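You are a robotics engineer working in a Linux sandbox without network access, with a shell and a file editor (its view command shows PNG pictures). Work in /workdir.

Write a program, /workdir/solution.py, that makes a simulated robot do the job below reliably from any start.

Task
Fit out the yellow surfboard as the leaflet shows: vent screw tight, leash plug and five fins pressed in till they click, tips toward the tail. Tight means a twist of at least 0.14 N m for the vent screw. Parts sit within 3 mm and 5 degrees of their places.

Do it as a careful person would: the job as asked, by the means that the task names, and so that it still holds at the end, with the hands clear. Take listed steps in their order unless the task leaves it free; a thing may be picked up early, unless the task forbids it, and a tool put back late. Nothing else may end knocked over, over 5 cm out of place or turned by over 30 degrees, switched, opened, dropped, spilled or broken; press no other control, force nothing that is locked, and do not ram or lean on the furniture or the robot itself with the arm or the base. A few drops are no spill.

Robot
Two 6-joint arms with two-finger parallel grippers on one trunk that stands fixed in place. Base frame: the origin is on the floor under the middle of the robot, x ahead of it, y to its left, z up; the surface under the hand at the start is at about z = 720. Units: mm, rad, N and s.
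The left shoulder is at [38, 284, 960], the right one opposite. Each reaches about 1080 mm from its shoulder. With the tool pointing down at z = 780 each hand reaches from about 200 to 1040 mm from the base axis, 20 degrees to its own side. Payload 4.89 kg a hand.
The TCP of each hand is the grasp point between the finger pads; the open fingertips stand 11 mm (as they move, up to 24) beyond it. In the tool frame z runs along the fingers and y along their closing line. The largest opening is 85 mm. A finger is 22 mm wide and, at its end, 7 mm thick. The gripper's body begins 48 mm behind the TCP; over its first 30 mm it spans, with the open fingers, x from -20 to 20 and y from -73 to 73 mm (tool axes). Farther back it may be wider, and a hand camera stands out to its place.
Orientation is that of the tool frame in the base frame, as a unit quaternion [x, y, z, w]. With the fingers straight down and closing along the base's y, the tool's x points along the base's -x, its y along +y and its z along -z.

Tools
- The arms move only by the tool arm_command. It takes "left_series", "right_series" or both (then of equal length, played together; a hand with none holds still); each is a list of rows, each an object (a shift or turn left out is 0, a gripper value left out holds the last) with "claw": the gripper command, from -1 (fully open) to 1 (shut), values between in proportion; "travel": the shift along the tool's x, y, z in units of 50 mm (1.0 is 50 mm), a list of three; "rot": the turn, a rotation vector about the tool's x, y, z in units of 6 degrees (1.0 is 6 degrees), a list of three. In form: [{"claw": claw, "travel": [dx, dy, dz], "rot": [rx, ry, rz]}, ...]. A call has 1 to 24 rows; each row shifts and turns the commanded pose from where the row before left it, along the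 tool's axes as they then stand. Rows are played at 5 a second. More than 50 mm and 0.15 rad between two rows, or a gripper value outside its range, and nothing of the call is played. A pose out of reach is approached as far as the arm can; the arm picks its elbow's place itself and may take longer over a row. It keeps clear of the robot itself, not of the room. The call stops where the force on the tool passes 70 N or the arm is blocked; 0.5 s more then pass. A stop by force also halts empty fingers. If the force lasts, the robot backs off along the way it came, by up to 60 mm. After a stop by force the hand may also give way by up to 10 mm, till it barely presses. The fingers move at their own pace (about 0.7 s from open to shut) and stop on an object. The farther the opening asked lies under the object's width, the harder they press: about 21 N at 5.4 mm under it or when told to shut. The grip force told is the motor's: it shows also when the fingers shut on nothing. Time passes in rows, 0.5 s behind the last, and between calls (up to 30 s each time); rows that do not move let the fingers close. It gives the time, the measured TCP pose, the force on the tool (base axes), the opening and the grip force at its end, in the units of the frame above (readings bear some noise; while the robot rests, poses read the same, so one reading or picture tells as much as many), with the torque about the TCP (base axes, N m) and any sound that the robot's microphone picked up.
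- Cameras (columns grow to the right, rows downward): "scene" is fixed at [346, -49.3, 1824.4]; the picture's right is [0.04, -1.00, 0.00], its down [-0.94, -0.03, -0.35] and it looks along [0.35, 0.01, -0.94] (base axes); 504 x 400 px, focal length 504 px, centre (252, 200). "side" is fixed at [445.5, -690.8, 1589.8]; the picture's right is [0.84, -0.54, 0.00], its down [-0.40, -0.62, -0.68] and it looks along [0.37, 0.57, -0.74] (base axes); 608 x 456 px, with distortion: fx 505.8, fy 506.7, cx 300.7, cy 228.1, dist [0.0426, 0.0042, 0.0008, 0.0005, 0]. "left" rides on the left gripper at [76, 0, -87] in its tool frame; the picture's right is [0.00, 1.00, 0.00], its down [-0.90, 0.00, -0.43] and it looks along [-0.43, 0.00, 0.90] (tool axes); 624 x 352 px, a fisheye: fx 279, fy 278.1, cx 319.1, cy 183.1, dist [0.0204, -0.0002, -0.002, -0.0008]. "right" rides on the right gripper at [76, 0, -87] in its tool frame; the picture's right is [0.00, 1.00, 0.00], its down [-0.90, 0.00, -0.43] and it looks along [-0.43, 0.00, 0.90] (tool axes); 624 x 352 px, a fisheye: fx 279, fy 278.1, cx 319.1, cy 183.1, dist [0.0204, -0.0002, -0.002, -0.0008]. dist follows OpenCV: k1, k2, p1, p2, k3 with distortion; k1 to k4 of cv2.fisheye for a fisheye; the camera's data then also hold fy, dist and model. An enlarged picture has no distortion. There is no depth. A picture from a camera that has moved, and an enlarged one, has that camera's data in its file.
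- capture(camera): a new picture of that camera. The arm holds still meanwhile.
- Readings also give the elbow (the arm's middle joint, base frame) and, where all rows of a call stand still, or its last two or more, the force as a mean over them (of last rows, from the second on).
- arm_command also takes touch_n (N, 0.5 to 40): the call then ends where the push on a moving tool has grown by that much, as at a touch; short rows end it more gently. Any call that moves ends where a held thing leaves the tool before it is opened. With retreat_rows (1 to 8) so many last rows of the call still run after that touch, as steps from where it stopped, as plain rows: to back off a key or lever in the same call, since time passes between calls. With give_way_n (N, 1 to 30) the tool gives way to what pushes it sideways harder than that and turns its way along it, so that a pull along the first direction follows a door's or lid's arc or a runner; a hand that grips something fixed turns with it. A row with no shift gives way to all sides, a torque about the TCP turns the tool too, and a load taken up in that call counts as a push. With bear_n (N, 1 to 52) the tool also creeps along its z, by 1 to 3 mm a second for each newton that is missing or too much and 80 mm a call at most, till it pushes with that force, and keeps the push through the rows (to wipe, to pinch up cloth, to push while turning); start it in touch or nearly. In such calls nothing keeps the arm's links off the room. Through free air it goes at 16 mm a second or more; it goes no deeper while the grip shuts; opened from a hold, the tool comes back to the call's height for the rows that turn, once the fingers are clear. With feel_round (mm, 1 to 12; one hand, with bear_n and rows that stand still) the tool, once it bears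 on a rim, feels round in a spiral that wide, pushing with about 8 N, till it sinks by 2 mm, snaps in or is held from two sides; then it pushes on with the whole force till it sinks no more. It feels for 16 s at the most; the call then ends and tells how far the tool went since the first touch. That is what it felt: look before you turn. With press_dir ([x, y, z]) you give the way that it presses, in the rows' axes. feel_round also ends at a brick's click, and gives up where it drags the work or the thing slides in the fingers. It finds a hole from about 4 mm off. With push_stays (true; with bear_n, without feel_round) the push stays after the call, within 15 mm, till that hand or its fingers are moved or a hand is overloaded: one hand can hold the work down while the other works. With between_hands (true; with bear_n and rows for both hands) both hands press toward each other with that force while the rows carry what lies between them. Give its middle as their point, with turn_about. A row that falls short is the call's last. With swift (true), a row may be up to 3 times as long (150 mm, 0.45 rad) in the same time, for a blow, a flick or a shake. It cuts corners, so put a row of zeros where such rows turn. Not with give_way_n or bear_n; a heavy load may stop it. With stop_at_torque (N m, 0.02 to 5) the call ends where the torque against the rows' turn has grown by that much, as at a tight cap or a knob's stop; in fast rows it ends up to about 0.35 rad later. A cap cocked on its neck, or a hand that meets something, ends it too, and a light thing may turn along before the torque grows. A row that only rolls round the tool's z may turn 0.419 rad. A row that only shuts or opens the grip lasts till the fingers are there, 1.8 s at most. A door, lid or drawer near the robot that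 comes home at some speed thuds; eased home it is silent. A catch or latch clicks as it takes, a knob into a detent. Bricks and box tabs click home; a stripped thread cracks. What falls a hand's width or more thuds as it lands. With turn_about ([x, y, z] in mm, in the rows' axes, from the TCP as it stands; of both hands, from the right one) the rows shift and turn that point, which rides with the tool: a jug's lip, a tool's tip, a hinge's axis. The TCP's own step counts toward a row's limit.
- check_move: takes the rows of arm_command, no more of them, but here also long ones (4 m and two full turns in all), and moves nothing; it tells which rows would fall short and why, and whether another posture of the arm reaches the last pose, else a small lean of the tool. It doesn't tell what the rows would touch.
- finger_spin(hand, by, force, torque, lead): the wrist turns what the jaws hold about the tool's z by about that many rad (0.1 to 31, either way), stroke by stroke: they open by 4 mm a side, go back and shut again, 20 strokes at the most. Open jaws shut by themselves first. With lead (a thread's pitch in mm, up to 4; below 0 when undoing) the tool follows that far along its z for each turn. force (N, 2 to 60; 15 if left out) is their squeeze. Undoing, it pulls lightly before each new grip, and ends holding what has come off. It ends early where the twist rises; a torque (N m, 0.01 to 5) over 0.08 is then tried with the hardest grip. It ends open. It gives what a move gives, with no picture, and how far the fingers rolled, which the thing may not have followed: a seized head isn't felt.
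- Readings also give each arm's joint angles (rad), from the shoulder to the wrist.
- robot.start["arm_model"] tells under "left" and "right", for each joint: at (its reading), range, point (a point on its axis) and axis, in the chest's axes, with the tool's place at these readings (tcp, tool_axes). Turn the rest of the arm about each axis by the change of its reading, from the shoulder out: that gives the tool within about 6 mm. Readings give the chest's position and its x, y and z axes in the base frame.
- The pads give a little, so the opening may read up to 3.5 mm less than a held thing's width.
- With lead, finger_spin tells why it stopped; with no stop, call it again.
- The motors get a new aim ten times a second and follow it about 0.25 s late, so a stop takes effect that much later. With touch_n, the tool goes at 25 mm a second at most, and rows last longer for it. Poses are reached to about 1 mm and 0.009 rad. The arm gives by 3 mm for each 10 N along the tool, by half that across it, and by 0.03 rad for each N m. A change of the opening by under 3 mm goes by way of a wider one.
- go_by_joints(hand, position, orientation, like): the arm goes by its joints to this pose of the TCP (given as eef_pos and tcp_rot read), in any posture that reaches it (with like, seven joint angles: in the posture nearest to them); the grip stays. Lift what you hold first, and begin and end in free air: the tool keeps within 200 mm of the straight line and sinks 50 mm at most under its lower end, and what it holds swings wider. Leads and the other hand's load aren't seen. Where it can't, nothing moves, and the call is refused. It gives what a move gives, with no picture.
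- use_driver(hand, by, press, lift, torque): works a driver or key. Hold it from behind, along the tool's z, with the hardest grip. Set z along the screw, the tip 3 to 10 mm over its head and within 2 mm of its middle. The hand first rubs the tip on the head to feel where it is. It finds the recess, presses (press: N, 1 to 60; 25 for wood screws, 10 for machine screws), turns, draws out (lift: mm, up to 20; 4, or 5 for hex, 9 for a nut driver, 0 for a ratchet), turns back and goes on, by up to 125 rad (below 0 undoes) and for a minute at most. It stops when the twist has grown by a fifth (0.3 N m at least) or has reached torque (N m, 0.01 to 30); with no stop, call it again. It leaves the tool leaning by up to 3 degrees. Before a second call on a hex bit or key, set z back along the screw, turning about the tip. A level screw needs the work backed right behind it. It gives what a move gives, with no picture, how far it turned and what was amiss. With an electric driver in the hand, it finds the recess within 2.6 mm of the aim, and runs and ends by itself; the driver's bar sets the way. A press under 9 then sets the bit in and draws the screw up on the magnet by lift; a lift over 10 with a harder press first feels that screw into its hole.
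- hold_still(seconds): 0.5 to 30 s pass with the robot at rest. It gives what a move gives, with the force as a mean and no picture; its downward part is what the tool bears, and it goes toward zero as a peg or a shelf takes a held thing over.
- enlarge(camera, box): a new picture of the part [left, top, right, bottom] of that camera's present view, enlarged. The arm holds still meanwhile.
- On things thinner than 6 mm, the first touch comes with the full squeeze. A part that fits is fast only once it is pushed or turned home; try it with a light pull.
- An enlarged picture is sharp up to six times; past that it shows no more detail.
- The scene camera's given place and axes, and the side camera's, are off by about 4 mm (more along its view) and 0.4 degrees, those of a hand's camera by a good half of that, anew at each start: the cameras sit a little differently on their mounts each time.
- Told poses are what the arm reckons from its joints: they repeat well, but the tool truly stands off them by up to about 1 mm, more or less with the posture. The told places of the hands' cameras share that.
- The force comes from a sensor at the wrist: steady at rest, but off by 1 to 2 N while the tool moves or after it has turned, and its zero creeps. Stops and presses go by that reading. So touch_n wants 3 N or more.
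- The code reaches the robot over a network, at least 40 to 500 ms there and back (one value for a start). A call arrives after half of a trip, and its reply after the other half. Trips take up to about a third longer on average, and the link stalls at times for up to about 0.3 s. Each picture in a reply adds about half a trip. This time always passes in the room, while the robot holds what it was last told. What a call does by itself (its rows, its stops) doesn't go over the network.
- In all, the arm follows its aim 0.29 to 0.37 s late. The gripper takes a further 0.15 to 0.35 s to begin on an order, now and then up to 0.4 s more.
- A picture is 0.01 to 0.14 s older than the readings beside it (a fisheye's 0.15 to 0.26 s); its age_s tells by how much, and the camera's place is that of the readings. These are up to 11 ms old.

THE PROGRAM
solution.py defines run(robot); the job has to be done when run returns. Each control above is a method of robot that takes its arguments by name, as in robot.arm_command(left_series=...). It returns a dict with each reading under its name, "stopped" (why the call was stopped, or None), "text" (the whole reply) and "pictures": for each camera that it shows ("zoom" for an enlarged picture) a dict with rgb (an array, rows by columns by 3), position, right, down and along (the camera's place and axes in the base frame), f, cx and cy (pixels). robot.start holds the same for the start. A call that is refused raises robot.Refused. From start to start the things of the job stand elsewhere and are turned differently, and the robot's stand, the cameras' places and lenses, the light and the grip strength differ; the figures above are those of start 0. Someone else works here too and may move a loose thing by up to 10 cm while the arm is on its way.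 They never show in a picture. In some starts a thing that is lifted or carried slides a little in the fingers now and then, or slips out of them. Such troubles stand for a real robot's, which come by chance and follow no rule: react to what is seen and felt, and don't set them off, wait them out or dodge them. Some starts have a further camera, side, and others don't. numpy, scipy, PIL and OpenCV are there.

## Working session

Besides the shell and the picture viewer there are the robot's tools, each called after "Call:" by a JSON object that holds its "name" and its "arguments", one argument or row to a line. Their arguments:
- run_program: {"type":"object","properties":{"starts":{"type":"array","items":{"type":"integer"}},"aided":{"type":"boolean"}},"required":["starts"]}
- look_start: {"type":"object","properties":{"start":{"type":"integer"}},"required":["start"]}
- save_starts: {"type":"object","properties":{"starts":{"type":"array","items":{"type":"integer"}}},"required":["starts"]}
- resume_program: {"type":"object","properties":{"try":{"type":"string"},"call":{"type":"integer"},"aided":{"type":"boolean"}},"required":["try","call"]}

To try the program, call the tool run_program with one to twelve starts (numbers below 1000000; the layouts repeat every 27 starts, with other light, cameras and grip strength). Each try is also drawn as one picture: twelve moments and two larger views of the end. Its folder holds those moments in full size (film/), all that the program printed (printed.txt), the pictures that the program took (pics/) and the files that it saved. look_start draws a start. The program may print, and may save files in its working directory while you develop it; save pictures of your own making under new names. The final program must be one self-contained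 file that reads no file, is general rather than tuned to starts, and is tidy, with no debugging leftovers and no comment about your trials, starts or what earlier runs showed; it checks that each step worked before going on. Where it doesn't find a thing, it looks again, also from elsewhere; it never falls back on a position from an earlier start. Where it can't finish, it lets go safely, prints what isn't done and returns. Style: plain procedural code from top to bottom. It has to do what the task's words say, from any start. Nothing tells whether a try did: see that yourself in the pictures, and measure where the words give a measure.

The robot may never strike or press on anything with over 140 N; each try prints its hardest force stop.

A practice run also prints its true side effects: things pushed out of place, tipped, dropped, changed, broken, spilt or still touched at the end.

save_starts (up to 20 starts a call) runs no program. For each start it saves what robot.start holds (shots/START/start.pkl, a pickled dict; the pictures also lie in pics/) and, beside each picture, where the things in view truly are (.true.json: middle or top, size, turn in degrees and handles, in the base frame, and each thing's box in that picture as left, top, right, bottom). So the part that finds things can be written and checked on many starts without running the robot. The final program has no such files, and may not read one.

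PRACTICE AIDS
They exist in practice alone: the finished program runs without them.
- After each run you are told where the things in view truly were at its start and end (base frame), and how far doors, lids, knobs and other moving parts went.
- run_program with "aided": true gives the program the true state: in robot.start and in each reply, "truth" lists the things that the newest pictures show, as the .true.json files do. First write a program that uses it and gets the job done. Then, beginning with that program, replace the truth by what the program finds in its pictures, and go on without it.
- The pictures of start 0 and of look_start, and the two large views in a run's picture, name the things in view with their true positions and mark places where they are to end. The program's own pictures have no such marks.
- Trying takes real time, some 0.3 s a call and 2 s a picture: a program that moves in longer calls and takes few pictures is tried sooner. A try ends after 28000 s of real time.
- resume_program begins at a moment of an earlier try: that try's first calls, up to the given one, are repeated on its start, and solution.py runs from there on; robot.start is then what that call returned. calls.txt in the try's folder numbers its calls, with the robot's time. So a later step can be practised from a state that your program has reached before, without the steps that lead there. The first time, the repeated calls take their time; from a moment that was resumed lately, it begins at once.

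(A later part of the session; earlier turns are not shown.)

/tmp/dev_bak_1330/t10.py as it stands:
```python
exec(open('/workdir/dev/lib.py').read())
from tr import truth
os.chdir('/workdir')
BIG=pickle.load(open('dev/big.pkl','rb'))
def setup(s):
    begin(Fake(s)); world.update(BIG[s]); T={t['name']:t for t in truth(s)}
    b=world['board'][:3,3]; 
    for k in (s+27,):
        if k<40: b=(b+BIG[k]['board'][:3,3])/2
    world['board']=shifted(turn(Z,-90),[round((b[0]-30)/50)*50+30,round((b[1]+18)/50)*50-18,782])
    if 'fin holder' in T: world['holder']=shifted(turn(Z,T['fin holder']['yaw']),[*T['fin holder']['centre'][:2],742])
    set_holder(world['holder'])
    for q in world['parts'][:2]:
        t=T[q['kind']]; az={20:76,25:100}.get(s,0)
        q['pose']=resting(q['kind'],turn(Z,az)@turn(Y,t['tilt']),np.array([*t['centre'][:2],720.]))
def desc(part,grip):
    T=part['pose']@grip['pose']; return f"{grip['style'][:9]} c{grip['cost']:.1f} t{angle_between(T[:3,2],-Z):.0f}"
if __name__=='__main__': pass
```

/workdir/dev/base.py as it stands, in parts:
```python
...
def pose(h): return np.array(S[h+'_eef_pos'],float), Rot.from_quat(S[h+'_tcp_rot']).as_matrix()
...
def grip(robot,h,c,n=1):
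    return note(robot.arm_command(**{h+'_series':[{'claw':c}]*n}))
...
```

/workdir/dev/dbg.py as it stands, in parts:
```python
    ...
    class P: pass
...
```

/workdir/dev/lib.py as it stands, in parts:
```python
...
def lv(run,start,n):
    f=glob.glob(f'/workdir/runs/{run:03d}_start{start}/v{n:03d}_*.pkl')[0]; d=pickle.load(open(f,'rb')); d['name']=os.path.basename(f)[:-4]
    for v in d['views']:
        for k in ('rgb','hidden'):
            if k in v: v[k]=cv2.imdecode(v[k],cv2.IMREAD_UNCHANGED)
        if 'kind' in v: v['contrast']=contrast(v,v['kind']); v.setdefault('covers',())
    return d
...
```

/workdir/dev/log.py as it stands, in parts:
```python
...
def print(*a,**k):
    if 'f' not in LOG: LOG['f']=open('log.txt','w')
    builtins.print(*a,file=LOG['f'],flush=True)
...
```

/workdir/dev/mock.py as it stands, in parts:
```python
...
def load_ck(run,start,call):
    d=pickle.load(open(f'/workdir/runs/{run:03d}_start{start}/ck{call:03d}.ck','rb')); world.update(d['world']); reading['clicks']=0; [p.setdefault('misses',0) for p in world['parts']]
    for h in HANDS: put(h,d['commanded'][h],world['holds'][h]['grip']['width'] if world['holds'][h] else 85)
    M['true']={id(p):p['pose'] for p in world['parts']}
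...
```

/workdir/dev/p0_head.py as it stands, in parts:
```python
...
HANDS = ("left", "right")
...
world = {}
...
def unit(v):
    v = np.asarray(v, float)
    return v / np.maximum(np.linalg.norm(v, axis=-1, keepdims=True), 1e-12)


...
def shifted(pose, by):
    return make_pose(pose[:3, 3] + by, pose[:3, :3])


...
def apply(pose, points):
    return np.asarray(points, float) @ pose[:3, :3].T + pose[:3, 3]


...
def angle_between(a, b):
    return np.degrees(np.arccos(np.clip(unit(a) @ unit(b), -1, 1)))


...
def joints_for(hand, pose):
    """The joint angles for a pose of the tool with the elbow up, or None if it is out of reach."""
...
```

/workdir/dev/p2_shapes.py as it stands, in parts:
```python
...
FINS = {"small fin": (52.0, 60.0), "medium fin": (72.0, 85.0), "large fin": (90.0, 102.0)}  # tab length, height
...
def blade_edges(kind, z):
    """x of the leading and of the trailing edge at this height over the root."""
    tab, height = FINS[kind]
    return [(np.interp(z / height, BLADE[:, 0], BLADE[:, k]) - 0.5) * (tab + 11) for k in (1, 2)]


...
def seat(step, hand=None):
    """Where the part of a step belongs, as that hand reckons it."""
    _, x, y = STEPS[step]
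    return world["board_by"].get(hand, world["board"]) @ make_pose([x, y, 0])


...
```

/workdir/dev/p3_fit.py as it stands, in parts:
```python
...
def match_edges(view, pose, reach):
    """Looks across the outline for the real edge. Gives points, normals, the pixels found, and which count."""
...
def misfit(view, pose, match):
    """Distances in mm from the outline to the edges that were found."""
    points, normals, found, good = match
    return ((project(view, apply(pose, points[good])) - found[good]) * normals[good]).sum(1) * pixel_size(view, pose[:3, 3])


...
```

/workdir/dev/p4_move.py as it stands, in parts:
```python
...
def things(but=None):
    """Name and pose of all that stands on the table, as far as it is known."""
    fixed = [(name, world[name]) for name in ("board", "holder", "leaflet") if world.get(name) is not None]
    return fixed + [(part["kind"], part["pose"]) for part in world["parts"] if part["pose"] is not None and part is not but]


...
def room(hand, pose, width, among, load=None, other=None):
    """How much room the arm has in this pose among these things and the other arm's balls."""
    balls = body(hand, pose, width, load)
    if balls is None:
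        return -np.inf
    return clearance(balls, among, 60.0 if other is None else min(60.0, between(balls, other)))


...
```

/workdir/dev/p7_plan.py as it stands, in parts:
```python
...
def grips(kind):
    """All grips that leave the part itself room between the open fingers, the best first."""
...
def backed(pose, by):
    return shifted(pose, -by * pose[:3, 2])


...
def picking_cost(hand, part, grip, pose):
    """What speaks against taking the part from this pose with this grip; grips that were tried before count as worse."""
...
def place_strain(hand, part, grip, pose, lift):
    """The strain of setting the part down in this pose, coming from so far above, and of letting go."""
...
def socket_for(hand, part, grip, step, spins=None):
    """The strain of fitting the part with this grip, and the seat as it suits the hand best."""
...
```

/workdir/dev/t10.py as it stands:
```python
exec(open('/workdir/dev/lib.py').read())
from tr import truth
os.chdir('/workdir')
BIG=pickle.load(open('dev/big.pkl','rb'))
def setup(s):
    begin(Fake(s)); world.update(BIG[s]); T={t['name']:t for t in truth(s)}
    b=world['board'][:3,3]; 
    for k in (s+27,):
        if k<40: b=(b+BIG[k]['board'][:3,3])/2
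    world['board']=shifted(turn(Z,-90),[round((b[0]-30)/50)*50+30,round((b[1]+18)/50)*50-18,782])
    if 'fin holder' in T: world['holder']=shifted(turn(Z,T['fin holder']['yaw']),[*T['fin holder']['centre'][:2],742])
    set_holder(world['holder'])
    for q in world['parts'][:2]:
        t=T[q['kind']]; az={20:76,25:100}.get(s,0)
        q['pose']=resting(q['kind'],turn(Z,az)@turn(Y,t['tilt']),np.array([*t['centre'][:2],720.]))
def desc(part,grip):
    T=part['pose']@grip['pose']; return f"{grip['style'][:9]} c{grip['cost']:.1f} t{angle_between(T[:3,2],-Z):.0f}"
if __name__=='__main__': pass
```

View /workdir/runs/025_start117/film.png

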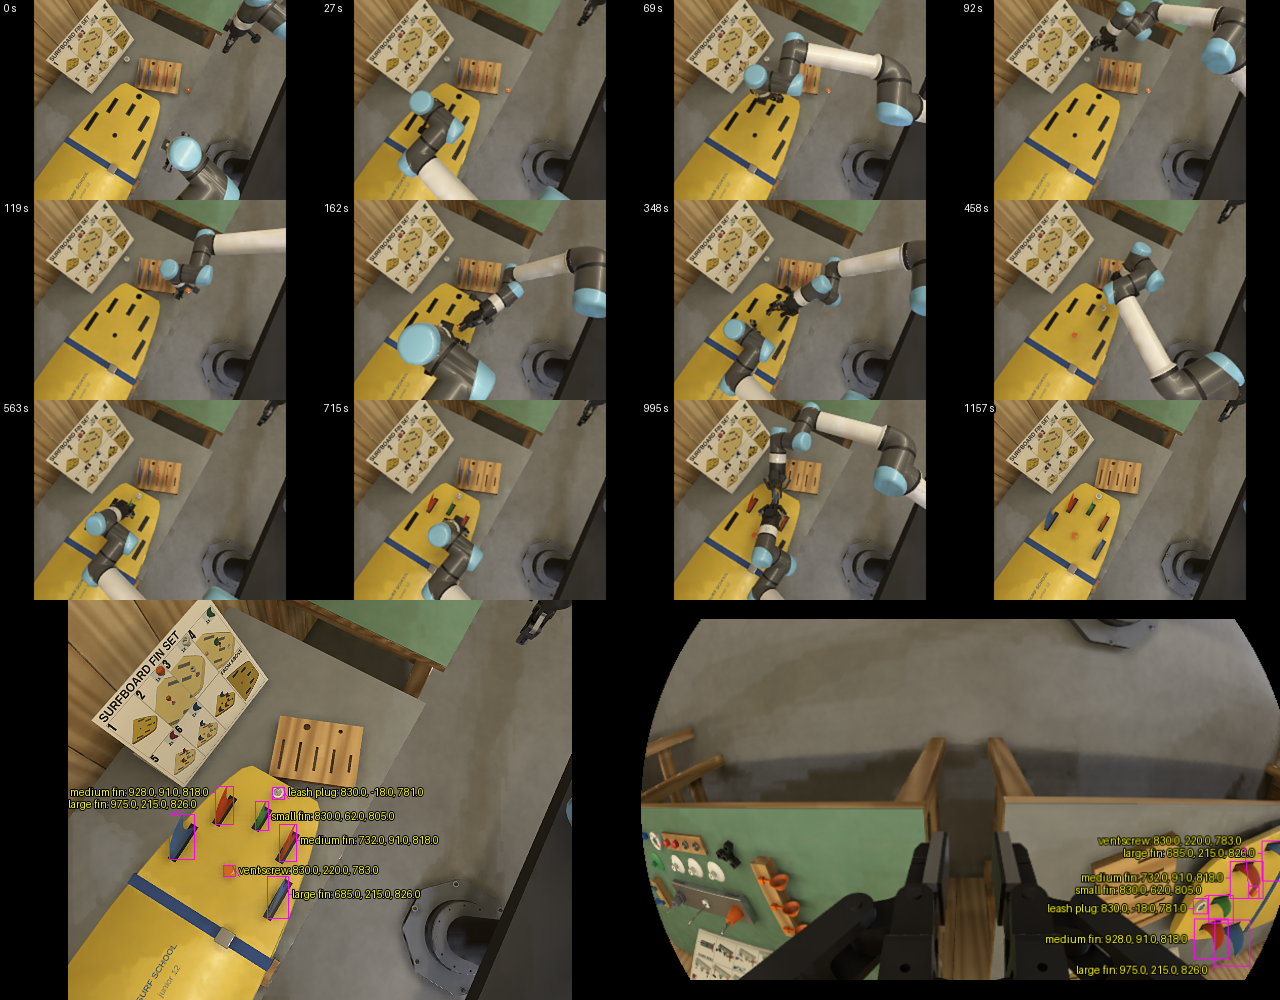

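```bash
cd /workdir/runs; sed -n '/FITTED 4/,/FITTED 5/p' 025_start117/log.txt | grep -v "reg \[" | cut -c1-190 | head -90
```

```text
[701s #195] == FITTED 4
[701s #195] -- step 5 large fin real 1082s
[701s #195] grip large fin left faces w6 cost 1.4 tilt 45 at [2.9, 0.0, 58.9] 5.6s
[719s #198]   confirm v034_confirm share 0.74 [-0.5, 0.2, -1.0] 
[724s #200]    move left 5   F[-0.0, 0.0, 0.0] gap 19.9 0.1N clicks 4 
[729s #202]    move left 9   F[0.0, -0.0, -1.0] gap 5.6 31.4N clicks 4 
[729s #202]   holds left  F[0.0, -0.0, -1.0] gap 5.6 31.4N clicks 4
[729s #202] -- step 5 large fin real 1112s
[729s #202] insert left large fin
[747s #206]   watch from [-236.0, -88.0, 118.0] 0.8s
[747s #208]   fit v035_sight share 0.71 [974.1, 219.3, 818.0] yaw-89 tilt0.4 vs guess [-0.4, -0.7, 1.9] [-0.1, -0.4, 0.3] 0.2s 
Setback: the large fin sits badly in the fingers.
[747s #208] -- step 5 large fin real 1142s
[747s #208] hand_over left large fin
[747s #208]   relay [('l', 'slid', [2.0, 57.0]), ('r', 'faces', [-11.0, 6.0]), ('l', 'faces', [3.0, 46.0])] 1.8s
[772s #212]   watch from [-199.0, -168.0, 96.0] 1.1s
[772s #214]   fit v036_sight share 0.80 [800.7, 25.9, 871.0] yaw-67 tilt15.0 vs guess [-1.3, 0.5, -0.0] [-0.1, 0.2, -1.4] 0.2s 
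[772s #214]   relay [('l', 'slid', [3.0, 57.0]), ('r', 'faces', [-11.0, 6.0]), ('l', 'faces', [3.0, 46.0])] 2.5s
[787s #218]   confirm v037_confirm share 0.79 [1.2, 0.5, -0.9] 
[792s #220]    move right 5   F[-0.0, -0.0, 0.0] gap 20.4 0.0N clicks 4 
[794s #221]   holds right  F[1.0, 0.0, 0.0] gap 7.3 33.4N clicks 4
[798s #223] -- step 5 large fin real 1218s
[798s #223] hand_over right large fin
[798s #223]   relay [('r', 'faces', [-11.0, 6.0]), ('l', 'faces', [3.0, 46.0])] 2.1s
[814s #226]   watch from [-251.0, -90.0, 94.0] 0.6s
[814s #228]   fit v038_sight share 0.90 [803.7, 24.0, 871.4] yaw-65 tilt15.4 vs guess [1.0, -0.9, 1.1] [0.3, -1.1, 0.3] 0.1s 
[814s #228]   relay [('r', 'faces', [-12.0, 5.0]), ('l', 'faces', [3.0, 46.0])] 1.6s
[827s #232]   confirm v039_confirm share 0.67 [-1.1, -0.6, 0.5] 
[833s #234]    move left 5   F[0.0, 0.0, -0.0] gap 19.9 0.1N clicks 4 
[835s #235]   holds left  F[3.0, 1.0, 0.0] gap 5.6 32.4N clicks 4
[838s #237] -- step 5 large fin real 1288s
[838s #237] insert left large fin
[853s #240]   watch from [-252.0, -2.0, 118.0] 0.5s
[853s #242]   fit v040_sight share 0.88 [974.1, 220.2, 815.9] yaw-89 tilt0.5 vs guess [0.1, 0.3, -0.8] [0.2, -0.3, 0.6] 0.1s 
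[857s #245]   fit v041_sight share 0.85 [973.9, 219.9, 806.5] yaw-89 tilt0.2 vs guess [-0.1, 0.0, 0.2] [0.1, -0.3, 0.2] 0.1s 
Setback: the large fin sits badly in the fingers.
[857s #245] -- step 5 large fin real 1324s
[857s #245] hand_over left large fin
[857s #245]   relay [('l', 'slid', [3.0, 46.0]), ('r', 'faces', [-11.0, 6.0]), ('l', 'faces', [3.0, 46.0])] 1.3s
[880s #249]   watch from [-246.0, -90.0, 95.0] 0.8s
[880s #251]   fit v042_sight share 0.85 [802.1, 26.2, 869.4] yaw-65 tilt15.0 vs guess [-0.5, 0.8, -0.9] [-0.1, 0.3, -0.3] 0.1s 
[880s #251]   relay [('l', 'slid', [4.0, 47.0]), ('r', 'faces', [-11.0, 6.0]), ('l', 'faces', [3.0, 46.0])] 1.4s
[896s #256]   confirm v043_confirm share 0.74 [-0.9, -0.3, 1.2] 
[902s #258]    move right 5   F[0.0, 0.0, -0.0] gap 19.9 0.2N clicks 4 
[903s #259]   holds right  F[2.0, 1.0, -1.0] gap 7.3 33.9N clicks 4
[908s #261] -- step 5 large fin real 1390s
[908s #261] hand_over right large fin
[908s #261]   relay [('r', 'faces', [-11.0, 6.0]), ('l', 'faces', [3.0, 46.0])] 1.4s
[922s #264]   watch from [-265.0, -0.0, 93.0] 0.6s
[922s #266]   fit v044_sight share 0.86 [803.1, 24.0, 870.0] yaw-65 tilt14.7 vs guess [0.5, -0.9, -0.3] [0.4, -0.1, 1.0] 0.1s 
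[922s #266]   relay [('r', 'faces', [-12.0, 6.0]), ('l', 'faces', [3.0, 46.0])] 1.4s
[934s #270]   confirm v045_confirm share 0.69 [-0.0, -0.0, -0.2] 
[940s #272]    move left 5   F[-0.0, 0.0, -0.0] gap 19.6 0.1N clicks 4 
[942s #273]   holds left  F[0.0, 0.0, 0.0] gap 5.6 31.7N clicks 4
[946s #275] -- step 5 large fin real 1445s
[946s #275] insert left large fin
[957s #277]   watch from [-174.0, -146.0, 161.0] 0.6s
[957s #279]   fit v046_sight share 0.86 [973.5, 219.1, 815.8] yaw-89 tilt1.1 vs guess [-0.1, -0.4, -0.5] [0.0, -1.2, 0.3] 0.1s 
Setback: the large fin sits badly in the fingers.
[957s #279] -- step 5 large fin real 1466s
[957s #279] hand_over left large fin
[957s #279]   relay [('l', 'slid', [2.0, 46.0]), ('r', 'faces', [-11.0, 6.0]), ('l', 'faces', [3.0, 46.0])] 1.2s
[979s #283]   watch from [-199.0, -169.0, 97.0] 0.5s
[979s #285]   fit v047_sight share 0.82 [801.4, 25.3, 871.5] yaw-66 tilt15.7 vs guess [-1.7, -0.3, 0.3] [-0.9, 1.1, -2.0] 0.1s 
[979s #285]   relay [('l', 'slid', [3.0, 46.0]), ('r', 'faces', [-11.0, 6.0]), ('l', 'faces', [3.0, 46.0])] 1.3s
[992s #289]   confirm v048_confirm share 0.72 [1.8, 0.9, 0.3] 
[998s #291]    move right 5   F[0.0, -0.0, 0.0] gap 19.9 0.0N clicks 4 
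[1000s #292]   holds right  F[-1.0, -1.0, 0.0] gap 7.3 34.0N clicks 4
[1004s #294] -- step 5 large fin real 1528s
[1004s #294] hand_over right large fin
[1004s #294]   relay [('r', 'faces', [-11.0, 6.0]), ('l', 'faces', [3.0, 46.0])] 1.5s
[1018s #297]   watch from [-248.0, -91.0, 95.0] 0.6s
[1018s #299]   fit v049_sight share 0.88 [804.4, 25.1, 870.4] yaw-65 tilt15.5 vs guess [0.9, -0.4, -0.4] [0.1, -1.3, 0.5] 0.1s 
[1018s #299]   relay [('r', 'faces', [-11.0, 7.0]), ('l', 'faces', [3.0, 46.0])] 1.3s
[1031s #303]   confirm v050_confirm share 0.58 [-1.2, -0.6, 0.8] 
[1037s #305]    move left 5   F[0.0, 1.0, 0.0] gap 19.6 0.1N clicks 4 
[1039s #306]   holds left  F[3.0, 1.0, -0.0] gap 5.6 32.3N clicks 4
[1043s #308] -- step 5 large fin real 1587s
[1043s #308] insert left large fin
[1054s #310]   watch from [-93.0, -160.0, 207.0] 0.7s
[1054s #312]   fit v051_sight share 0.85 [973.8, 219.9, 815.4] yaw-90 tilt0.3 vs guess [-0.5, 1.3, -1.8] [0.2, -0.4, 0.0] 0.1s 
[1058s #315]   fit v052_sight share 0.82 [974.0, 220.1, 806.7] yaw-90 tilt0.1 vs guess [0.2, 0.2, -0.6] [-0.2, 0.1, 0.2] 0.1s 
[1066s #319]   lined up left off [-0.1, -0.9, 16.7] F[0.0, -0.0, -1.0] gap 5.6 32.1N clicks 4
[1069s #320]    move left 4 STOP off [0.0, -0.2, 11.6] F[0.0, 0.0, -1.0] gap 5.6 31.8N clicks 4 
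[1072s #321]    move left FEEL STOP off [0.6, 1.2, -2.2] F[-0.0, -1.0, 1.0] gap 5.6 31.9N clicks 5 ['the left tool went since the first touch: [0.3, 0.7, -0.8]', 'heard: snap', 'stopped in r
[1077s #326]   fit v053_withdraw share 0.76 [974.8, 220.4, 781.9] yaw-90 tilt0.4 vs guess [0.7, 1.0, -0.8] [-0.1, -0.4, 0.1] 0.3s 
[1077s #326] -- step 5 large fin real 1642s
[1077s #326] == FITTED 5
```

```bash
cd /workdir/runs; sed -n '/FITTED 5/,/FITTED 6/p' 025_start112/log.txt | cut -c1-190 | head -50; echo; sed -n '/FITTED 5/,/FITTED 6/p' 025_start113/log.txt | cut -c1-190 | head -70
```

```text
[625s #211] == FITTED 5
[625s #211] -- step 6 large fin real 1007s
[625s #211] grip large fin right faces w6 cost 1.3 tilt 30 at [2.8, 0.0, 58.9] 0.1s
[635s #215]   confirm v038_confirm share 0.70 [0.0, -0.1, -0.0] 
[639s #217]    move right 5   F[-0.0, 0.0, 0.0] gap 19.7 0.1N clicks 5 
[642s #219]    move right 9   F[0.0, 0.0, -1.0] gap 5.7 27.7N clicks 5 
[642s #219]   holds right  F[0.0, 0.0, -1.0] gap 5.7 27.7N clicks 5
[642s #219] -- step 6 large fin real 1025s
[642s #219] insert right large fin
[654s #222]   watch from [235.0, 1.0, 164.0] 0.8s
[654s #224]   reg [('l', [1.8, -1.1], 0.95), ('r', [-0.8, -0.0], 0.97)]
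[654s #224]   fit v039_sight share 0.89 [636.6, 270.3, 810.7] yaw-91 tilt0.9 vs guess [0.1, 0.3, -1.4] [-0.5, 0.7, -0.7] 0.2s 
[656s #227]   reg [('l', [1.9, -1.1], 0.91), ('r', [-0.9, -0.0], 0.97)]
[656s #227]   fit v040_sight share 0.91 [635.4, 270.0, 803.4] yaw-90 tilt0.3 vs guess [0.1, 0.0, -0.1] [-0.1, -0.0, -0.1] 0.2s 
[658s #228]   lined up right off [0.6, -0.0, 16.5] F[0.0, 0.0, -1.0] gap 5.7 28.4N clicks 5
[660s #229]    move right 4 STOP off [0.6, 0.5, 12.9] F[0.0, 0.0, -1.0] gap 5.7 28.4N clicks 5 
[678s #230]    move right FEEL  off [1.2, 0.6, 7.4] F[-2.0, 5.0, 9.0] gap 5.7 28.0N clicks 5 ['the right tool went since the first touch: [1.8, -0.3, -4.8]']
[680s #231]    move right 18 STOP off [1.3, -0.7, 7.2] F[-2.0, 1.0, 2.0] gap 5.7 28.2N clicks 5 
[684s #232]    move right 28 STOP off [1.5, -1.7, 7.5] F[-1.0, 2.0, 2.0] gap 5.7 28.0N clicks 5 
[688s #233]    move right 38 STOP off [1.6, -1.8, 7.0] F[-1.0, 2.0, 4.0] gap 5.7 28.8N clicks 5 
[692s #238]   reg [('l', [2.0, -1.0], 0.69), ('r', [-0.8, -0.2], 0.98)]
[692s #238]   fit v041_withdraw share 0.44 [635.8, 269.0, 793.9] yaw-90 tilt0.6 vs guess [0.1, -0.5, 13.1] [-0.6, 0.2, 0.3] 0.5s 
[692s #238] -- step 6 large fin real 1105s
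[708s #244]   fit v042_measure share 0.49 [645.7, 272.6, 778.4] yaw77 tilt172.3 vs guess [10.0, 3.1, -2.4] [-176.7, 20.4, -11.7] 1.2s 
[708s #244]   fit v043_measure share 0.75 [620.1, 266.8, 723.3] yaw101 tilt90.0 vs guess [0.7, -3.0, -0.2] [-0.0, -0.0, 4.8] 0.1s 
[731s #249]   fit v044_measure share 0.73 [634.3, 260.8, 790.8] yaw-90 tilt11.2 vs guess [-1.4, -8.6, 9.9] [-11.1, -0.6, 0.1] 1.0s 
[731s #249]   fit v045_measure share 0.15 [636.5, 235.1, 784.3] yaw-177 tilt90.2 vs guess [1.1, -1.1, -1.2] [-0.2, -0.2, -0.1] 0.1s 
[731s #249]   fit v046_measure share 0.20 [633.5, 240.0, 825.5] yaw96 tilt106.1 vs guess [-2.2, -29.5, 44.7] [-106.2, 5.0, -10.4] 2.4s 
[731s #249]   fit v047_measure share 0.03 [633.0, 238.3, 785.4] yaw168 tilt90.0 vs guess [-0.2, -0.6, -0.1] [-0.0, 0.1, -1.8] 0.3s 
Setback: no hand can get at the large fin.
[731s #249] -- step 6 large fin real 1167s
[761s #254]   fit v048_measure share 0.85 [634.5, 260.7, 788.8] yaw-90 tilt12.5 vs guess [14.4, -6.0, 65.5] [114.2, 23.6, 114.8] 0.2s 
[761s #254]   fit v049_measure share 0.13 [634.4, 234.7, 784.7] yaw-180 tilt90.0 vs guess [-0.5, -2.0, -0.8] [0.0, -0.1, -0.6] 0.1s 
[761s #254] grip large fin left faces w6 cost 0.6 tilt 12 at [2.8, 0.0, 32.3] 0.0s
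[769s #257]   confirm v050_confirm share 0.77 [0.5, 0.8, -0.6] 
[773s #259]    move left 5   F[-1.0, 1.0, 0.0] gap 19.7 0.0N clicks 5 
[777s #261]    move left 9   F[1.0, -0.0, -1.0] gap 6.5 29.3N clicks 5 
[777s #261]   holds left  F[1.0, -0.0, -1.0] gap 6.5 29.3N clicks 5
[777s #261] -- step 6 large fin real 1218s
[777s #261] insert left large fin
[789s #264]   watch from [-255.0, -2.0, 118.0] 2.1s
[789s #266]   reg [('l', [0.5, 0.3], 0.98), ('r', [-0.5, 0.5], 0.92)]
[789s #266]   fit v051_sight share 0.68 [636.0, 270.0, 817.7] yaw-89 tilt1.1 vs guess [1.2, -0.5, 0.4] [0.9, -1.0, 0.9] 0.1s 
[789s #266]   fit v052_sight share 0.70 [636.0, 270.0, 817.7] yaw-89 tilt1.1 vs guess [1.2, -0.5, 0.4] [1.0, -1.0, 0.9] 0.7s 
[793s #269]   reg [('l', [0.5, 0.0], 0.98), ('r', [-0.6, 0.5], 0.9)]
[793s #269]   fit v053_sight share 0.74 [634.4, 271.2, 806.3] yaw-90 tilt0.2 vs guess [0.1, -0.0, 0.0] [0.0, -0.0, 0.2] 0.1s 
[797s #272]   lined up left off [0.1, 0.5, 16.8] F[1.0, 0.0, 1.0] gap 6.5 29.3N clicks 5
[799s #273]    move left 4 STOP off [0.9, 1.0, 11.6] F[-1.0, 0.0, -2.0] gap 6.5 29.1N clicks 5 
[802s #274]    move left FEEL STOP off [1.2, 0.7, -1.3] F[-0.0, 1.0, 0.0] gap 6.5 29.3N clicks 6 ['the left tool went since the first touch: [0.1, -1.0, -12.7]', 'heard: snap', 'stopped in r
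[806s #279]   reg [('l', [0.6, 0.4], 0.99), ('r', [-0.5, 0.3], 0.58)]

[597s #194] == FITTED 5
[597s #194] -- step 6 large fin real 949s
[597s #194] grip large fin left faces w6 cost 0.7 tilt 30 at [2.9, 0.0, 32.3] 0.2s
[612s #198]   confirm v034_confirm share 0.84 [-0.8, -0.2, 0.3] 
[616s #200]    move left 5   F[0.0, 0.0, 0.0] gap 20.0 0.1N clicks 5 
[620s #202]    move left 9   F[0.0, 0.0, -0.0] gap 6.0 25.6N clicks 5 
[620s #202]   holds left  F[0.0, 0.0, -0.0] gap 6.0 25.6N clicks 5
[620s #202] -- step 6 large fin real 973s
[620s #202] insert left large fin
[635s #205]   watch from [-239.0, -87.0, 120.0] 1.0s
[635s #207]   reg [('l', [-0.5, -0.7], 0.84), ('r', [-2.4, -0.5], 0.91)]
[635s #207]   fit v035_sight share 0.69 [584.4, 367.2, 814.4] yaw-89 tilt0.4 vs guess [0.6, 0.8, -0.4] [0.0, -0.2, 0.2] 0.1s 
[635s #207]   fit v036_sight share 0.71 [584.4, 367.2, 814.4] yaw-89 tilt0.3 vs guess [0.7, 0.8, -0.4] [0.3, -0.3, 0.5] 1.1s 
[641s #210]   reg [('l', [-0.4, -0.5], 0.83), ('r', [-2.5, -0.5], 0.86)]
[641s #210]   fit v037_sight share 0.76 [584.6, 367.1, 806.0] yaw-89 tilt0.4 vs guess [-0.1, -0.4, 0.3] [0.2, -0.0, -0.2] 0.2s 
[646s #213]   lined up left off [-0.6, 0.1, 17.1] F[0.0, 0.0, -0.0] gap 6.0 26.6N clicks 5
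[648s #214]    move left 4 STOP off [-0.5, 0.2, 14.1] F[-1.0, -0.0, 0.0] gap 6.0 25.6N clicks 5 
[653s #215]    move left FEEL STOP off [0.7, -1.5, 7.5] F[-0.0, -1.0, -0.0] gap 6.0 25.5N clicks 5 ['the left tool went since the first touch: [0.9, 3.8, -7.1]', 'stopped in row 5 (left hand
[654s #216]    move left 18 STOP off [0.9, -1.3, 7.4] F[-0.0, -1.0, 1.0] gap 6.0 25.5N clicks 5 
[657s #217]    move left 28 STOP off [1.3, -0.9, 7.4] F[0.0, -0.0, 1.0] gap 6.0 25.0N clicks 5 
[662s #218]    move left 38 STOP off [1.2, 0.5, -11.7] F[-1.0, 1.0, 1.0] gap 6.8 27.0N clicks 5 
[667s #223]   reg [('l', [-0.6, -1.0], 0.77), ('r', [-2.6, -0.7], 0.69)]
[667s #223]   fit v038_withdraw share 0.41 [585.1, 367.8, 795.6] yaw-90 tilt0.4 vs guess [0.4, 1.0, 12.9] [-0.4, -0.1, -0.7] 0.4s 
[667s #223] -- step 6 large fin real 1056s
[684s #229]   fit v039_measure share 0.62 [587.7, 365.3, 793.6] yaw-88 tilt7.5 vs guess [3.0, -1.5, 10.8] [-6.6, 3.7, 0.9] 1.6s 
[684s #229]   fit v040_measure share 0.04 [574.3, 343.8, 787.2] yaw-32 tilt89.9 vs guess [-0.4, 1.7, 1.7] [0.1, 0.0, -2.9] 0.1s 
[696s #233]   fit v041_measure share 0.41 [588.0, 366.5, 790.0] yaw-87 tilt5.4 vs guess [3.3, -0.4, 7.2] [-5.4, -0.3, 2.6] 1.4s 
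[696s #233]   fit v042_measure share 0.06 [590.6, 338.8, 785.2] yaw-176 tilt90.0 vs guess [0.4, -0.0, -0.3] [-0.0, -0.0, -1.0] 0.1s 
[696s #233]   fit v043_measure share 0.32 [587.9, 366.6, 790.9] yaw-90 tilt3.7 vs guess [3.2, -0.3, 8.1] [-3.5, 1.3, -0.7] 2.5s 
[696s #233]   fit v044_measure share 0.03 [577.2, 340.2, 786.4] yaw-22 tilt90.0 vs guess [-0.7, 0.5, 0.9] [-0.0, 0.0, -1.7] 0.3s 
[696s #233] grip large fin left faces w6 cost 0.6 tilt 8 at [2.8, 0.0, 32.3] 0.5s
[712s #236]   confirm v045_confirm share 0.81 [-0.7, 2.6, -1.5] 
[716s #238]    move left 5   F[1.0, 1.0, 0.0] gap 20.4 0.1N clicks 5 
[719s #240]    move left 9   F[-0.0, -0.0, -2.0] gap 6.4 25.7N clicks 5 
[719s #240]   holds left  F[-0.0, -0.0, -2.0] gap 6.4 25.7N clicks 5
[719s #240] -- step 6 large fin real 1130s
[719s #240] insert left large fin
[730s #243]   watch from [-194.0, -163.0, 119.0] 0.6s
[730s #245]   reg [('l', [-1.7, -0.8], 0.91), ('r', [-0.5, -2.8], 0.88)]
[730s #245]   fit v046_sight share 0.72 [585.0, 365.8, 815.8] yaw-90 tilt2.2 vs guess [-0.0, -0.4, -1.4] [-2.2, 0.0, -0.5] 0.1s 
[733s #248]   reg [('l', [-1.5, -0.8], 0.9), ('r', [-0.6, -2.9], 0.81)]
[733s #248]   fit v047_sight share 0.72 [585.0, 365.9, 807.8] yaw-89 tilt0.1 vs guess [0.3, -0.6, 0.4] [0.2, 0.1, 0.0] 0.1s 
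[735s #249]   lined up left off [0.3, 0.2, 17.0] F[-0.0, 1.0, -0.0] gap 6.4 25.7N clicks 5
[737s #250]    move left 4 STOP off [0.4, 0.3, 13.6] F[-1.0, -0.0, 0.0] gap 6.4 25.6N clicks 5 
[744s #251]    move left FEEL STOP off [0.5, -2.2, 7.7] F[0.0, -0.0, -0.0] gap 6.4 26.2N clicks 5 ['the left tool went since the first touch: [-1.3, -1.5, -3.9]', 'stopped in row 5 (left han
[747s #252]    move left 18 STOP off [1.0, -2.0, 7.3] F[-0.0, -0.0, 2.0] gap 6.4 26.2N clicks 5 
[750s #253]    move left 28 STOP off [0.8, -1.2, 6.8] F[0.0, -1.0, 4.0] gap 6.4 25.7N clicks 5 
[753s #254]    move left 38 STOP off [1.0, -0.9, 6.5] F[0.0, 2.0, 5.0] gap 6.4 25.5N clicks 5 
[758s #259]   reg [('l', [-2.0, -1.1], 0.93), ('r', [-0.4, -2.8], 0.59)]
[758s #259]   fit v048_withdraw share 0.41 [584.8, 367.0, 795.5] yaw-89 tilt0.5 vs guess [0.1, 0.2, 12.7] [0.4, 0.4, 0.2] 0.4s 
[758s #259] -- step 6 large fin real 1189s
[775s #265]   fit v049_measure share 0.38 [588.3, 364.5, 786.3] yaw-87 tilt4.6 vs guess [3.6, -2.3, 3.5] [-4.6, -0.6, 1.9] 1.6s 
[775s #265]   fit v050_measure share 0.04 [593.7, 336.6, 785.7] yaw-171 tilt90.0 vs guess [1.2, -0.1, 0.2] [0.0, -0.0, 0.3] 0.1s 
[785s #269]   fit v051_measure share 0.33 [584.6, 364.5, 786.8] yaw-91 tilt2.3 vs guess [-0.1, -2.3, 4.0] [-2.3, 0.2, -1.6] 1.3s 
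[785s #269]   fit v052_measure share 0.04 [581.9, 333.6, 785.9] yaw-4 tilt90.0 vs guess [-0.0, -1.8, 0.4] [-0.0, 0.0, 1.6] 0.1s 
[785s #269]   fit v053_measure share 0.85 [586.2, 362.1, 789.3] yaw-89 tilt10.5 vs guess [1.5, -4.7, 6.5] [-10.5, -0.2, 0.3] 0.2s 
[785s #269]   fit v054_measure share 0.05 [585.7, 336.5, 786.4] yaw180 tilt90.0 vs guess [-1.0, -0.6, 0.9] [-0.0, -0.0, -1.5] 0.2s 
[785s #269] grip large fin right faces w6 cost 1.3 tilt 20 at [2.8, 0.0, 58.9] 0.5s
[810s #274]   confirm v055_confirm share 0.80 [-0.1, 0.7, -0.2] 
[815s #276]    move right 5   F[0.0, 0.0, 0.0] gap 19.6 0.2N clicks 5 
[818s #278]    move right 9   F[-0.0, 0.0, -1.0] gap 5.6 25.4N clicks 5 
[818s #278]   holds right  F[-0.0, 0.0, -1.0] gap 5.6 25.4N clicks 5
[818s #278] -- step 6 large fin real 1267s
[818s #278] insert right large fin
[824s #280]   watch from [-217.0, 78.0, 161.0] 0.5s
[824s #282]   reg [('l', [1.8, 2.3], 0.97), ('r', [-0.2, -0.5], 0.96)]
[824s #282]   fit v056_sight share 0.79 [583.0, 369.4, 812.6] yaw-89 tilt0.6 vs guess [-0.3, 0.8, -1.8] [-0.4, 0.2, -0.1] 0.1s 
[827s #285]   reg [('l', [2.1, 2.4], 0.96), ('r', [-0.3, -0.5], 0.97)]
[827s #285]   fit v057_sight share 0.83 [582.7, 368.3, 804.0] yaw-91 tilt0.9 vs guess [-0.7, 0.1, 0.2] [0.1, 0.9, -0.5] 0.1s 
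[829s #286]   lined up right off [0.1, 0.6, 17.1] F[-1.0, 0.0, -0.0] gap 5.6 25.4N clicks 5
```

```bash
cd /workdir/dev; cat > t29.py <<'E'
import re,glob,sys,numpy as np,collections
np.set_printoptions(precision=2,suppress=True,linewidth=200)
R=[]
for run in sys.argv[1:]:
  for d in sorted(glob.glob(f'/workdir/runs/{run}_start*')):
    f=d+'/log.txt'
    try: L=open(f).read().split('\n')
    except: L=open(d+'/printed.txt').read().split('\n')
    cur=None; step=None
    vec=lambda s,k='off':np.array(eval(re.search(k+r' (\[[^\]]*\])',s)[1]))
    for l in L:
        m=re.search(r'-- step (\d)',l)
        if m: step=int(m[1]); cur=None
        if 'lined up' in l and 'off' in l:
            cur=dict(st=d[-12:],step=step,hand=l.split('lined up ')[1][0],aim=vec(l),c0=int(l.split('clicks ')[1].split()[0]),feel=False,end=None,seen=None,first=None); R.append(cur)
        elif cur and ' off ' in l and 'clicks' in l:
            if cur['first'] is None: cur['first']=vec(l)
            if 'FEEL' in l: cur['feel']=True
            if cur['end'] is None and int(l.split('clicks ')[1].split()[0])>cur['c0']: cur['end']=vec(l)
        elif cur and '_withdraw' in l:
            if float(l.split('share ')[1].split()[0])>.6: cur['seen']=vec(l,'guess')
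K={1:'plug',2:'small',3:'med',4:'med',5:'large',6:'large'}
G=collections.defaultdict(list)
for r in R:
    if r['step']: G[K[r['step']],r['step'],r['hand']].append(r)
for k in sorted(G,key=lambda k:k[1:]):
    g=G[k]; ok=[r for r in g if r['end'] is not None]; S=np.array([r['seen'] for r in ok if r['seen'] is not None]); E=np.array([r['end'] for r in ok])
    print(k,'n',len(g),'feel',sum(r['feel'] for r in g),'noclick',len(g)-len(ok),'aim',np.mean([r['aim'][:2] for r in g],0),'end',E.mean(0)[:2],E.std(0)[:2],'seen',S.mean(0) if len(S) else '',S.std(0) if len(S) else '')
for r in R:
    if r['step'] and r['end'] is None: print(r['st'],r['step'],r['hand'],r['aim'],r['first'])
E
python3 t29.py 021 024 025
```

```text
('plug', 1, 'l') n 13 feel 0 noclick 0 aim [0.09 0.02] end [0.28 0.02] [0.32 0.32] seen [ 0.11  0.06 -1.03] [0.32 0.17 0.22]
('plug', 1, 'r') n 19 feel 0 noclick 0 aim [-0.05 -0.11] end [0.18 0.11] [0.23 0.25] seen [-0.12  0.16 -1.09] [0.22 0.25 0.26]
('small', 2, 'l') n 26 feel 3 noclick 0 aim [ 0.04 -0.07] end [0.25 0.24] [0.31 0.24] seen [ 0.16  0.35 -0.36] [0.17 0.36 0.34]
('small', 2, 'r') n 7 feel 0 noclick 0 aim [0.29 0.07] end [0.21 0.16] [0.38 0.26] seen [-0.23  0.27  0.29] [0.13 0.07 0.35]
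('med', 3, 'l') n 30 feel 12 noclick 1 aim [ 0.01 -0.03] end [0.18 0.62] [0.57 0.35] seen [ 0.01  0.56 -0.46] [0.36 0.34 0.4 ]
('med', 3, 'r') n 2 feel 0 noclick 0 aim [-0.15 -0.4 ] end [0.25 0.4 ] [0.25 0.5 ] seen [0.   0.35 0.1 ] [0.5  0.05 0.5 ]
('med', 4, 'l') n 19 feel 7 noclick 0 aim [-0.11 -0.07] end [0.06 0.15] [0.41 0.51] seen [-0.24  0.42 -0.59] [0.31 0.63 0.59]
('med', 4, 'r') n 14 feel 1 noclick 0 aim [-0.01  0.08] end [0.17 0.18] [0.48 0.3 ] seen [-0.1   0.29  0.26] [0.3  0.3  0.51]
('large', 5, 'l') n 30 feel 19 noclick 0 aim [-0.02  0.08] end [0.39 0.76] [0.83 0.39] seen [ 0.09  0.36 -0.54] [0.38 0.33 0.58]
('large', 6, 'l') n 14 feel 10 noclick 3 aim [ 0.14 -0.03] end [0.57 1.13] [0.6  0.77] seen [ 0.34  0.49 -0.88] [0.31 0.36 0.71]
('large', 6, 'r') n 21 feel 13 noclick 2 aim [-0.09  0.08] end [0.54 0.83] [0.9  0.42] seen [ 0.09  0.58 -0.24] [0.24 0.2  0.42]
024_start106 3 l [ 0.3 -0.6 16.7] [ 0.5 -0.6 14.7]
/024_start87 6 l [ 0.2 -0.6 17. ] [ 0.3 -0.2 13.2]
025_start112 6 r [ 0.6 -0.  16.5] [ 0.6  0.5 12.9]
025_start113 6 l [-0.6  0.1 17.1] [-0.5  0.2 14.1]
025_start113 6 l [ 0.3  0.2 17. ] [ 0.4  0.3 13.6]
025_start118 6 r [-0.3 -0.1 17.4] [ 0.1  0.5 15.5]
```

```bash
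cd /workdir/dev; cat > t30.py <<'E'
exec(open('/workdir/dev/lib.py').read())
import collections
A=collections.defaultdict(list); n=0
for f in sorted(glob.glob('/workdir/runs/025_start*/v*_sight.pkl')):
    st=int(f.split('start')[1].split('/')[0]); d=lv(25,st,int(os.path.basename(f)[1:4])); s,P=d['result']; k=d['views'][0]['kind']
    if k not in FINS or s<.78: continue
    n+=1
    for v in d['views']:
        if abs(unit(v['pose'][:3,3]-P[:3,3])@P[:3,1])<.75: continue
        m=match_edges(v,P,1.5); e=misfit(v,P,m); p=m[0][m[3]]
        for q,x in zip(p,e): A[k].append((q[0],q[2],x))
print(n)
for k in FINS:
    a=np.array(A[k]); tab,h=FINS[k]; x,z,e=a.T; print(k,len(a))
    f=lambda m:f'{np.median(e[m]):5.2f}({m.sum():4d})' if m.sum()>5 else '     -     '
    print('  tab front',f((z<-2)&(z>-12)&(x<0)),'rear',f((z<-2)&(z>-12)&(x>0)),'bottom',f(z<-13))
    fr,re=blade_edges(k,z); lead=np.abs(x-fr)<np.abs(x-re)
    for nm,side in (('lead',lead),('trail',~lead)): print('  '+nm.ljust(5),' '.join(f(side&(z>max(lo*h,1))&(z<(lo+.125)*h)) for lo in np.arange(0,1,.125)))
E
python3 t30.py; cd ../runs; grep -h -B1 "move .* 18 " 025_*/log.txt 024_*/log.txt | grep -E " 4 STOP| 4  |FEEL" | sed -E 's/.*(4 STOP|FEEL|4 ).* off \[[^,]*,[^,]*, ([-0-9.]*)\].*/\1 \2/' | awk '{k=($1=="FEEL"?"F":"T") int($NF+0.5); c[k]++} END {for (k in c) printf "%s:%d ", k, c[k]; print ""}'
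```

```text
119
small fin 3027
  tab front  0.28( 112) rear -0.05( 129) bottom  0.08( 645)
  lead   0.05( 103)  0.05(  87)  0.11( 109)  0.15( 115)  0.14(  35) -0.03(  16)  0.01(  93)  0.30( 414)
  trail  0.22( 109)  0.28( 115)  0.22( 101)  0.25(  86)  0.12( 108)  0.14( 119)  0.12( 132) -0.03( 124)
medium fin 6701
  tab front  0.31( 197) rear -0.18( 197) bottom  0.11(1569)
  lead   0.09( 236)  0.12( 236)  0.11( 243)  0.15( 311)  0.19( 176)      -      -0.13( 117)  0.35( 936)
  trail  0.27( 281)  0.24( 261)  0.20( 206)  0.20( 157)  0.10( 183)  0.13( 232)  0.16( 293)  0.02( 356)
large fin 7149
  tab front  0.37( 179) rear  0.18( 187) bottom  0.11(1731)
  lead   0.15( 221)  0.16( 214)  0.20( 237)  0.26( 292)  0.16( 224) -0.12( 102) -0.01( 188)  0.33( 921)
  trail  0.16( 284)  0.18( 279)  0.10( 232)  0.21( 193)  0.06( 225)  0.15( 282)  0.15( 346) -0.07( 387)
T1:1 T2:1 T4:1 T6:1 F7:1 F8:2 T8:7 T9:4 
```

```bash
cd /workdir/dev; cat >> t29.py <<'E'
for k in ('plug','small','med','large'):
    g=[r for r in R if r['step'] and K[r['step']]==k]
    print(k,sorted(collections.Counter(int(round(r['first'][2])) for r in g).items()))
    for nm,s in (('touch',[r for r in g if r['first'][2]>6]),('clean',[r for r in g if r['first'][2]<=6])):
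        if s: print('   ',nm,len(s),'aim',np.mean([r['aim'][:2] for r in s],0),np.std([r['aim'][:2] for r in s],0),'end',np.mean([r['end'][:2] for r in s if r['end'] is not None],0))
E
python3 t29.py 021 024 025 | tail -12; cd ../runs; grep -h -A4 "lined up" 025_start114/log.txt | cut -c1-150 | grep -v -E "reg|fit" | tail -18
```

```text
plug [(6, 2), (7, 4), (8, 19), (9, 5), (10, 2)]
    touch 30 aim [ 0.01 -0.06] [0.36 0.26] end [0.22 0.07]
    clean 2 aim [ 0.   -0.05] [0.1  0.35] end [0.2 0.1]
small [(-1, 1), (0, 24), (1, 3), (2, 2), (11, 2), (12, 1)]
    touch 3 aim [-0.17 -0.23] [0.21 0.29] end [0.37 0.27]
    clean 30 aim [ 0.12 -0.02] [0.26 0.28] end [0.23 0.22]
med [(-1, 4), (0, 30), (1, 6), (2, 4), (4, 1), (11, 2), (12, 9), (13, 4), (14, 4), (15, 1)]
    touch 20 aim [-0.03 -0.14] [0.32 0.36] end [-0.19  0.38]
    clean 45 aim [-0.04  0.02] [0.31 0.3 ] end [0.28 0.38]
large [(-1, 3), (0, 16), (1, 2), (2, 1), (6, 1), (11, 2), (12, 7), (13, 25), (14, 5), (15, 2), (16, 1)]
    touch 43 aim [-0.04 -0.01] [0.28 0.31] end [0.52 0.91]
    clean 22 aim [0.06 0.18] [0.37 0.28] end [0.39 0.74]
[444s #116]    move left 4 STOP off [0.3, -0.2, 12.0] F[0.0, 1.0, -0.0] gap 5.9 20.1N clicks 1 
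[447s #117]    move left FEEL STOP off [0.3, 0.2, 0.2] F[0.0, 0.0, 1.0] gap 5.9 19.9N clicks 2 ['the left tool went since the first touch: [0.0, 0.3, 
--
[495s #139]   lined up left off [-0.5, 0.1, 16.6] F[0.0, 0.0, -0.0] gap 5.9 19.3N clicks 2
[499s #140]    move left 4 STOP off [0.5, 0.5, -0.3] F[2.0, 1.0, -3.0] gap 5.9 19.5N clicks 3 ['heard: snap']
[504s #145] -- step 3 medium fin real 813s
--
[545s #161]   lined up right off [-0.0, -0.6, 16.9] F[-0.0, 0.0, 0.0] gap 5.6 19.5N clicks 3
[549s #162]    move right 4 STOP off [-0.0, -0.3, 0.4] F[-1.0, -0.0, -2.0] gap 5.6 19.4N clicks 4 ['heard: snap']
[554s #167] -- step 4 medium fin real 897s
--
[608s #185]   lined up left off [0.0, 0.4, 17.4] F[0.0, -0.0, -1.0] gap 5.6 19.6N clicks 4
[610s #186]    move left 4 STOP off [0.2, 0.9, 13.4] F[0.0, 0.0, -0.0] gap 5.6 19.5N clicks 4 
[614s #187]    move left FEEL STOP off [-0.5, 0.4, 0.1] F[-0.0, 0.0, 1.0] gap 5.6 19.5N clicks 5 ['the left tool went since the first touch: [-0.7, -0
--
[658s #209]   lined up right off [0.1, 0.3, 17.1] F[0.0, 2.0, -1.0] gap 6.3 20.5N clicks 5
[660s #210]    move right 4 STOP off [0.1, 0.3, 12.8] F[0.0, -0.0, 1.0] gap 6.3 20.8N clicks 5 
[667s #211]    move right FEEL STOP off [-1.2, 0.8, -1.3] F[2.0, -0.0, 1.0] gap 6.3 20.3N clicks 6 ['the right tool went since the first touch: [-0.7,
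```

```bash
cd /workdir/dev; cat > t31.py <<'E'
exec(open('/workdir/dev/mock.py').read().rsplit("if __name__",1)[0])
for ck in (202,208,237,245,275,279,308):
    load_ck(25,117,ck); part=world['parts'][5]; grip=part['grip']; pose=seat(5,'left'); tool=pose@grip['pose']; others=things(but=part)
    checks=[(backed(tool,by),grip['open']) for by in (0,20)]+[(shifted(tool,by*Z),grip['width']) for by in (0,34)]
    print(ck,[round(room('left',p,w,others),1) for p,w in checks],[None if joints_for('left',p) is None else joints_for('left',p)[2].round(2) for p,w in checks],joints_for('left',tool),round(place_strain('left',part,grip,pose,34),2))
load_ck(25,117,195); part=world['parts'][5]
rows=[]
for h in HANDS:
  for g in grips(part['kind']):
    if g['style']!='faces': continue
    s=socket_for(h,part,g,5)[0]
    if s<np.inf:
        rows.append((round(g['cost']+s,2),h,apply(g['pose'],12*Z)[::2].round(),round(angle_between(g['pose'][:3,2],-Z)),round(s,2),joints_for(h,seat(5,h)@g['pose'])[2].round(2),round(picking_cost(h,part,g,part['pose']),2)))
for r in sorted(rows,key=lambda r:r[0])[:14]: print(r)
print(len(rows))
E
python3 t31.py
```

```text
202 [np.float64(44.0), np.float64(58.1), np.float64(44.0), 60.0] [np.float64(0.29), np.float64(0.27), np.float64(0.29), np.float64(0.22)] [-0.12  1.34  0.29  1.52  0.79 -1.74] 0.68
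208 [np.float64(42.3), np.float64(56.5), np.float64(42.3), -inf] [np.float64(0.24), np.float64(0.2), np.float64(0.24), None] [-0.12  1.37  0.24  1.48  0.8  -1.75] inf
237 [np.float64(30.7), np.float64(44.8), np.float64(30.7), 60.0] [np.float64(0.31), np.float64(0.29), np.float64(0.31), np.float64(0.26)] [-0.12  1.35  0.31  1.54  0.79 -1.74] 0.58
245 [np.float64(30.6), np.float64(44.7), np.float64(30.6), -inf] [np.float64(0.21), np.float64(0.17), np.float64(0.21), None] [-0.12  1.39  0.21  1.46  0.79 -1.76] inf
275 [np.float64(30.7), np.float64(44.8), np.float64(30.7), 60.0] [np.float64(0.31), np.float64(0.29), np.float64(0.31), np.float64(0.26)] [-0.12  1.35  0.31  1.54  0.79 -1.74] 0.58
279 [np.float64(31.2), -inf, np.float64(31.2), -inf] [np.float64(0.19), None, np.float64(0.19), None] [-0.12  1.4   0.19  1.45  0.8  -1.74] inf
308 [np.float64(30.7), np.float64(44.8), np.float64(30.7), 60.0] [np.float64(0.31), np.float64(0.29), np.float64(0.31), np.float64(0.26)] [-0.12  1.35  0.31  1.54  0.79 -1.74] 0.58
(np.float64(1.2), 'left', array([ 3., 19.]), 45, np.float64(0.47), np.float64(0.34), np.float64(inf))
(np.float64(1.39), 'left', array([ 3., 19.]), 30, np.float64(0.78), np.float64(0.26), np.float64(inf))
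(np.float64(1.39), 'left', array([ 3., 19.]), 30, np.float64(0.78), np.float64(0.26), np.float64(inf))
(np.float64(1.44), 'left', array([ 3., 19.]), 45, np.float64(0.71), np.float64(0.34), np.float64(inf))
(np.float64(1.44), 'left', array([ 3., 32.]), 45, np.float64(0.5), np.float64(0.33), np.float64(inf))
(np.float64(1.44), 'left', array([ 3., 32.]), 45, np.float64(0.5), np.float64(0.33), np.float64(inf))
(np.float64(1.5), 'left', array([ 3., 19.]), 60, np.float64(0.51), np.float64(0.3), np.float64(inf))
(np.float64(1.65), 'left', array([ 3., 32.]), 60, np.float64(0.52), np.float64(0.3), np.float64(inf))
(np.float64(1.71), 'left', array([ 3., 46.]), 45, np.float64(0.58), np.float64(0.31), np.float64(inf))
(np.float64(1.71), 'left', array([ 3., 46.]), 45, np.float64(0.58), np.float64(0.31), np.float64(inf))
(np.float64(1.8), 'left', array([ 3., 46.]), 60, np.float64(0.55), np.float64(0.3), np.float64(inf))
(np.float64(2.01), 'left', array([-10.,  19.]), 30, np.float64(0.72), np.float64(0.28), np.float64(1.95))
(np.float64(2.01), 'left', array([-10.,  19.]), 30, np.float64(0.72), np.float64(0.28), np.float64(1.95))
(np.float64(2.03), 'left', array([-10.,  19.]), 45, np.float64(0.47), np.float64(0.34), np.float64(inf))
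87
```

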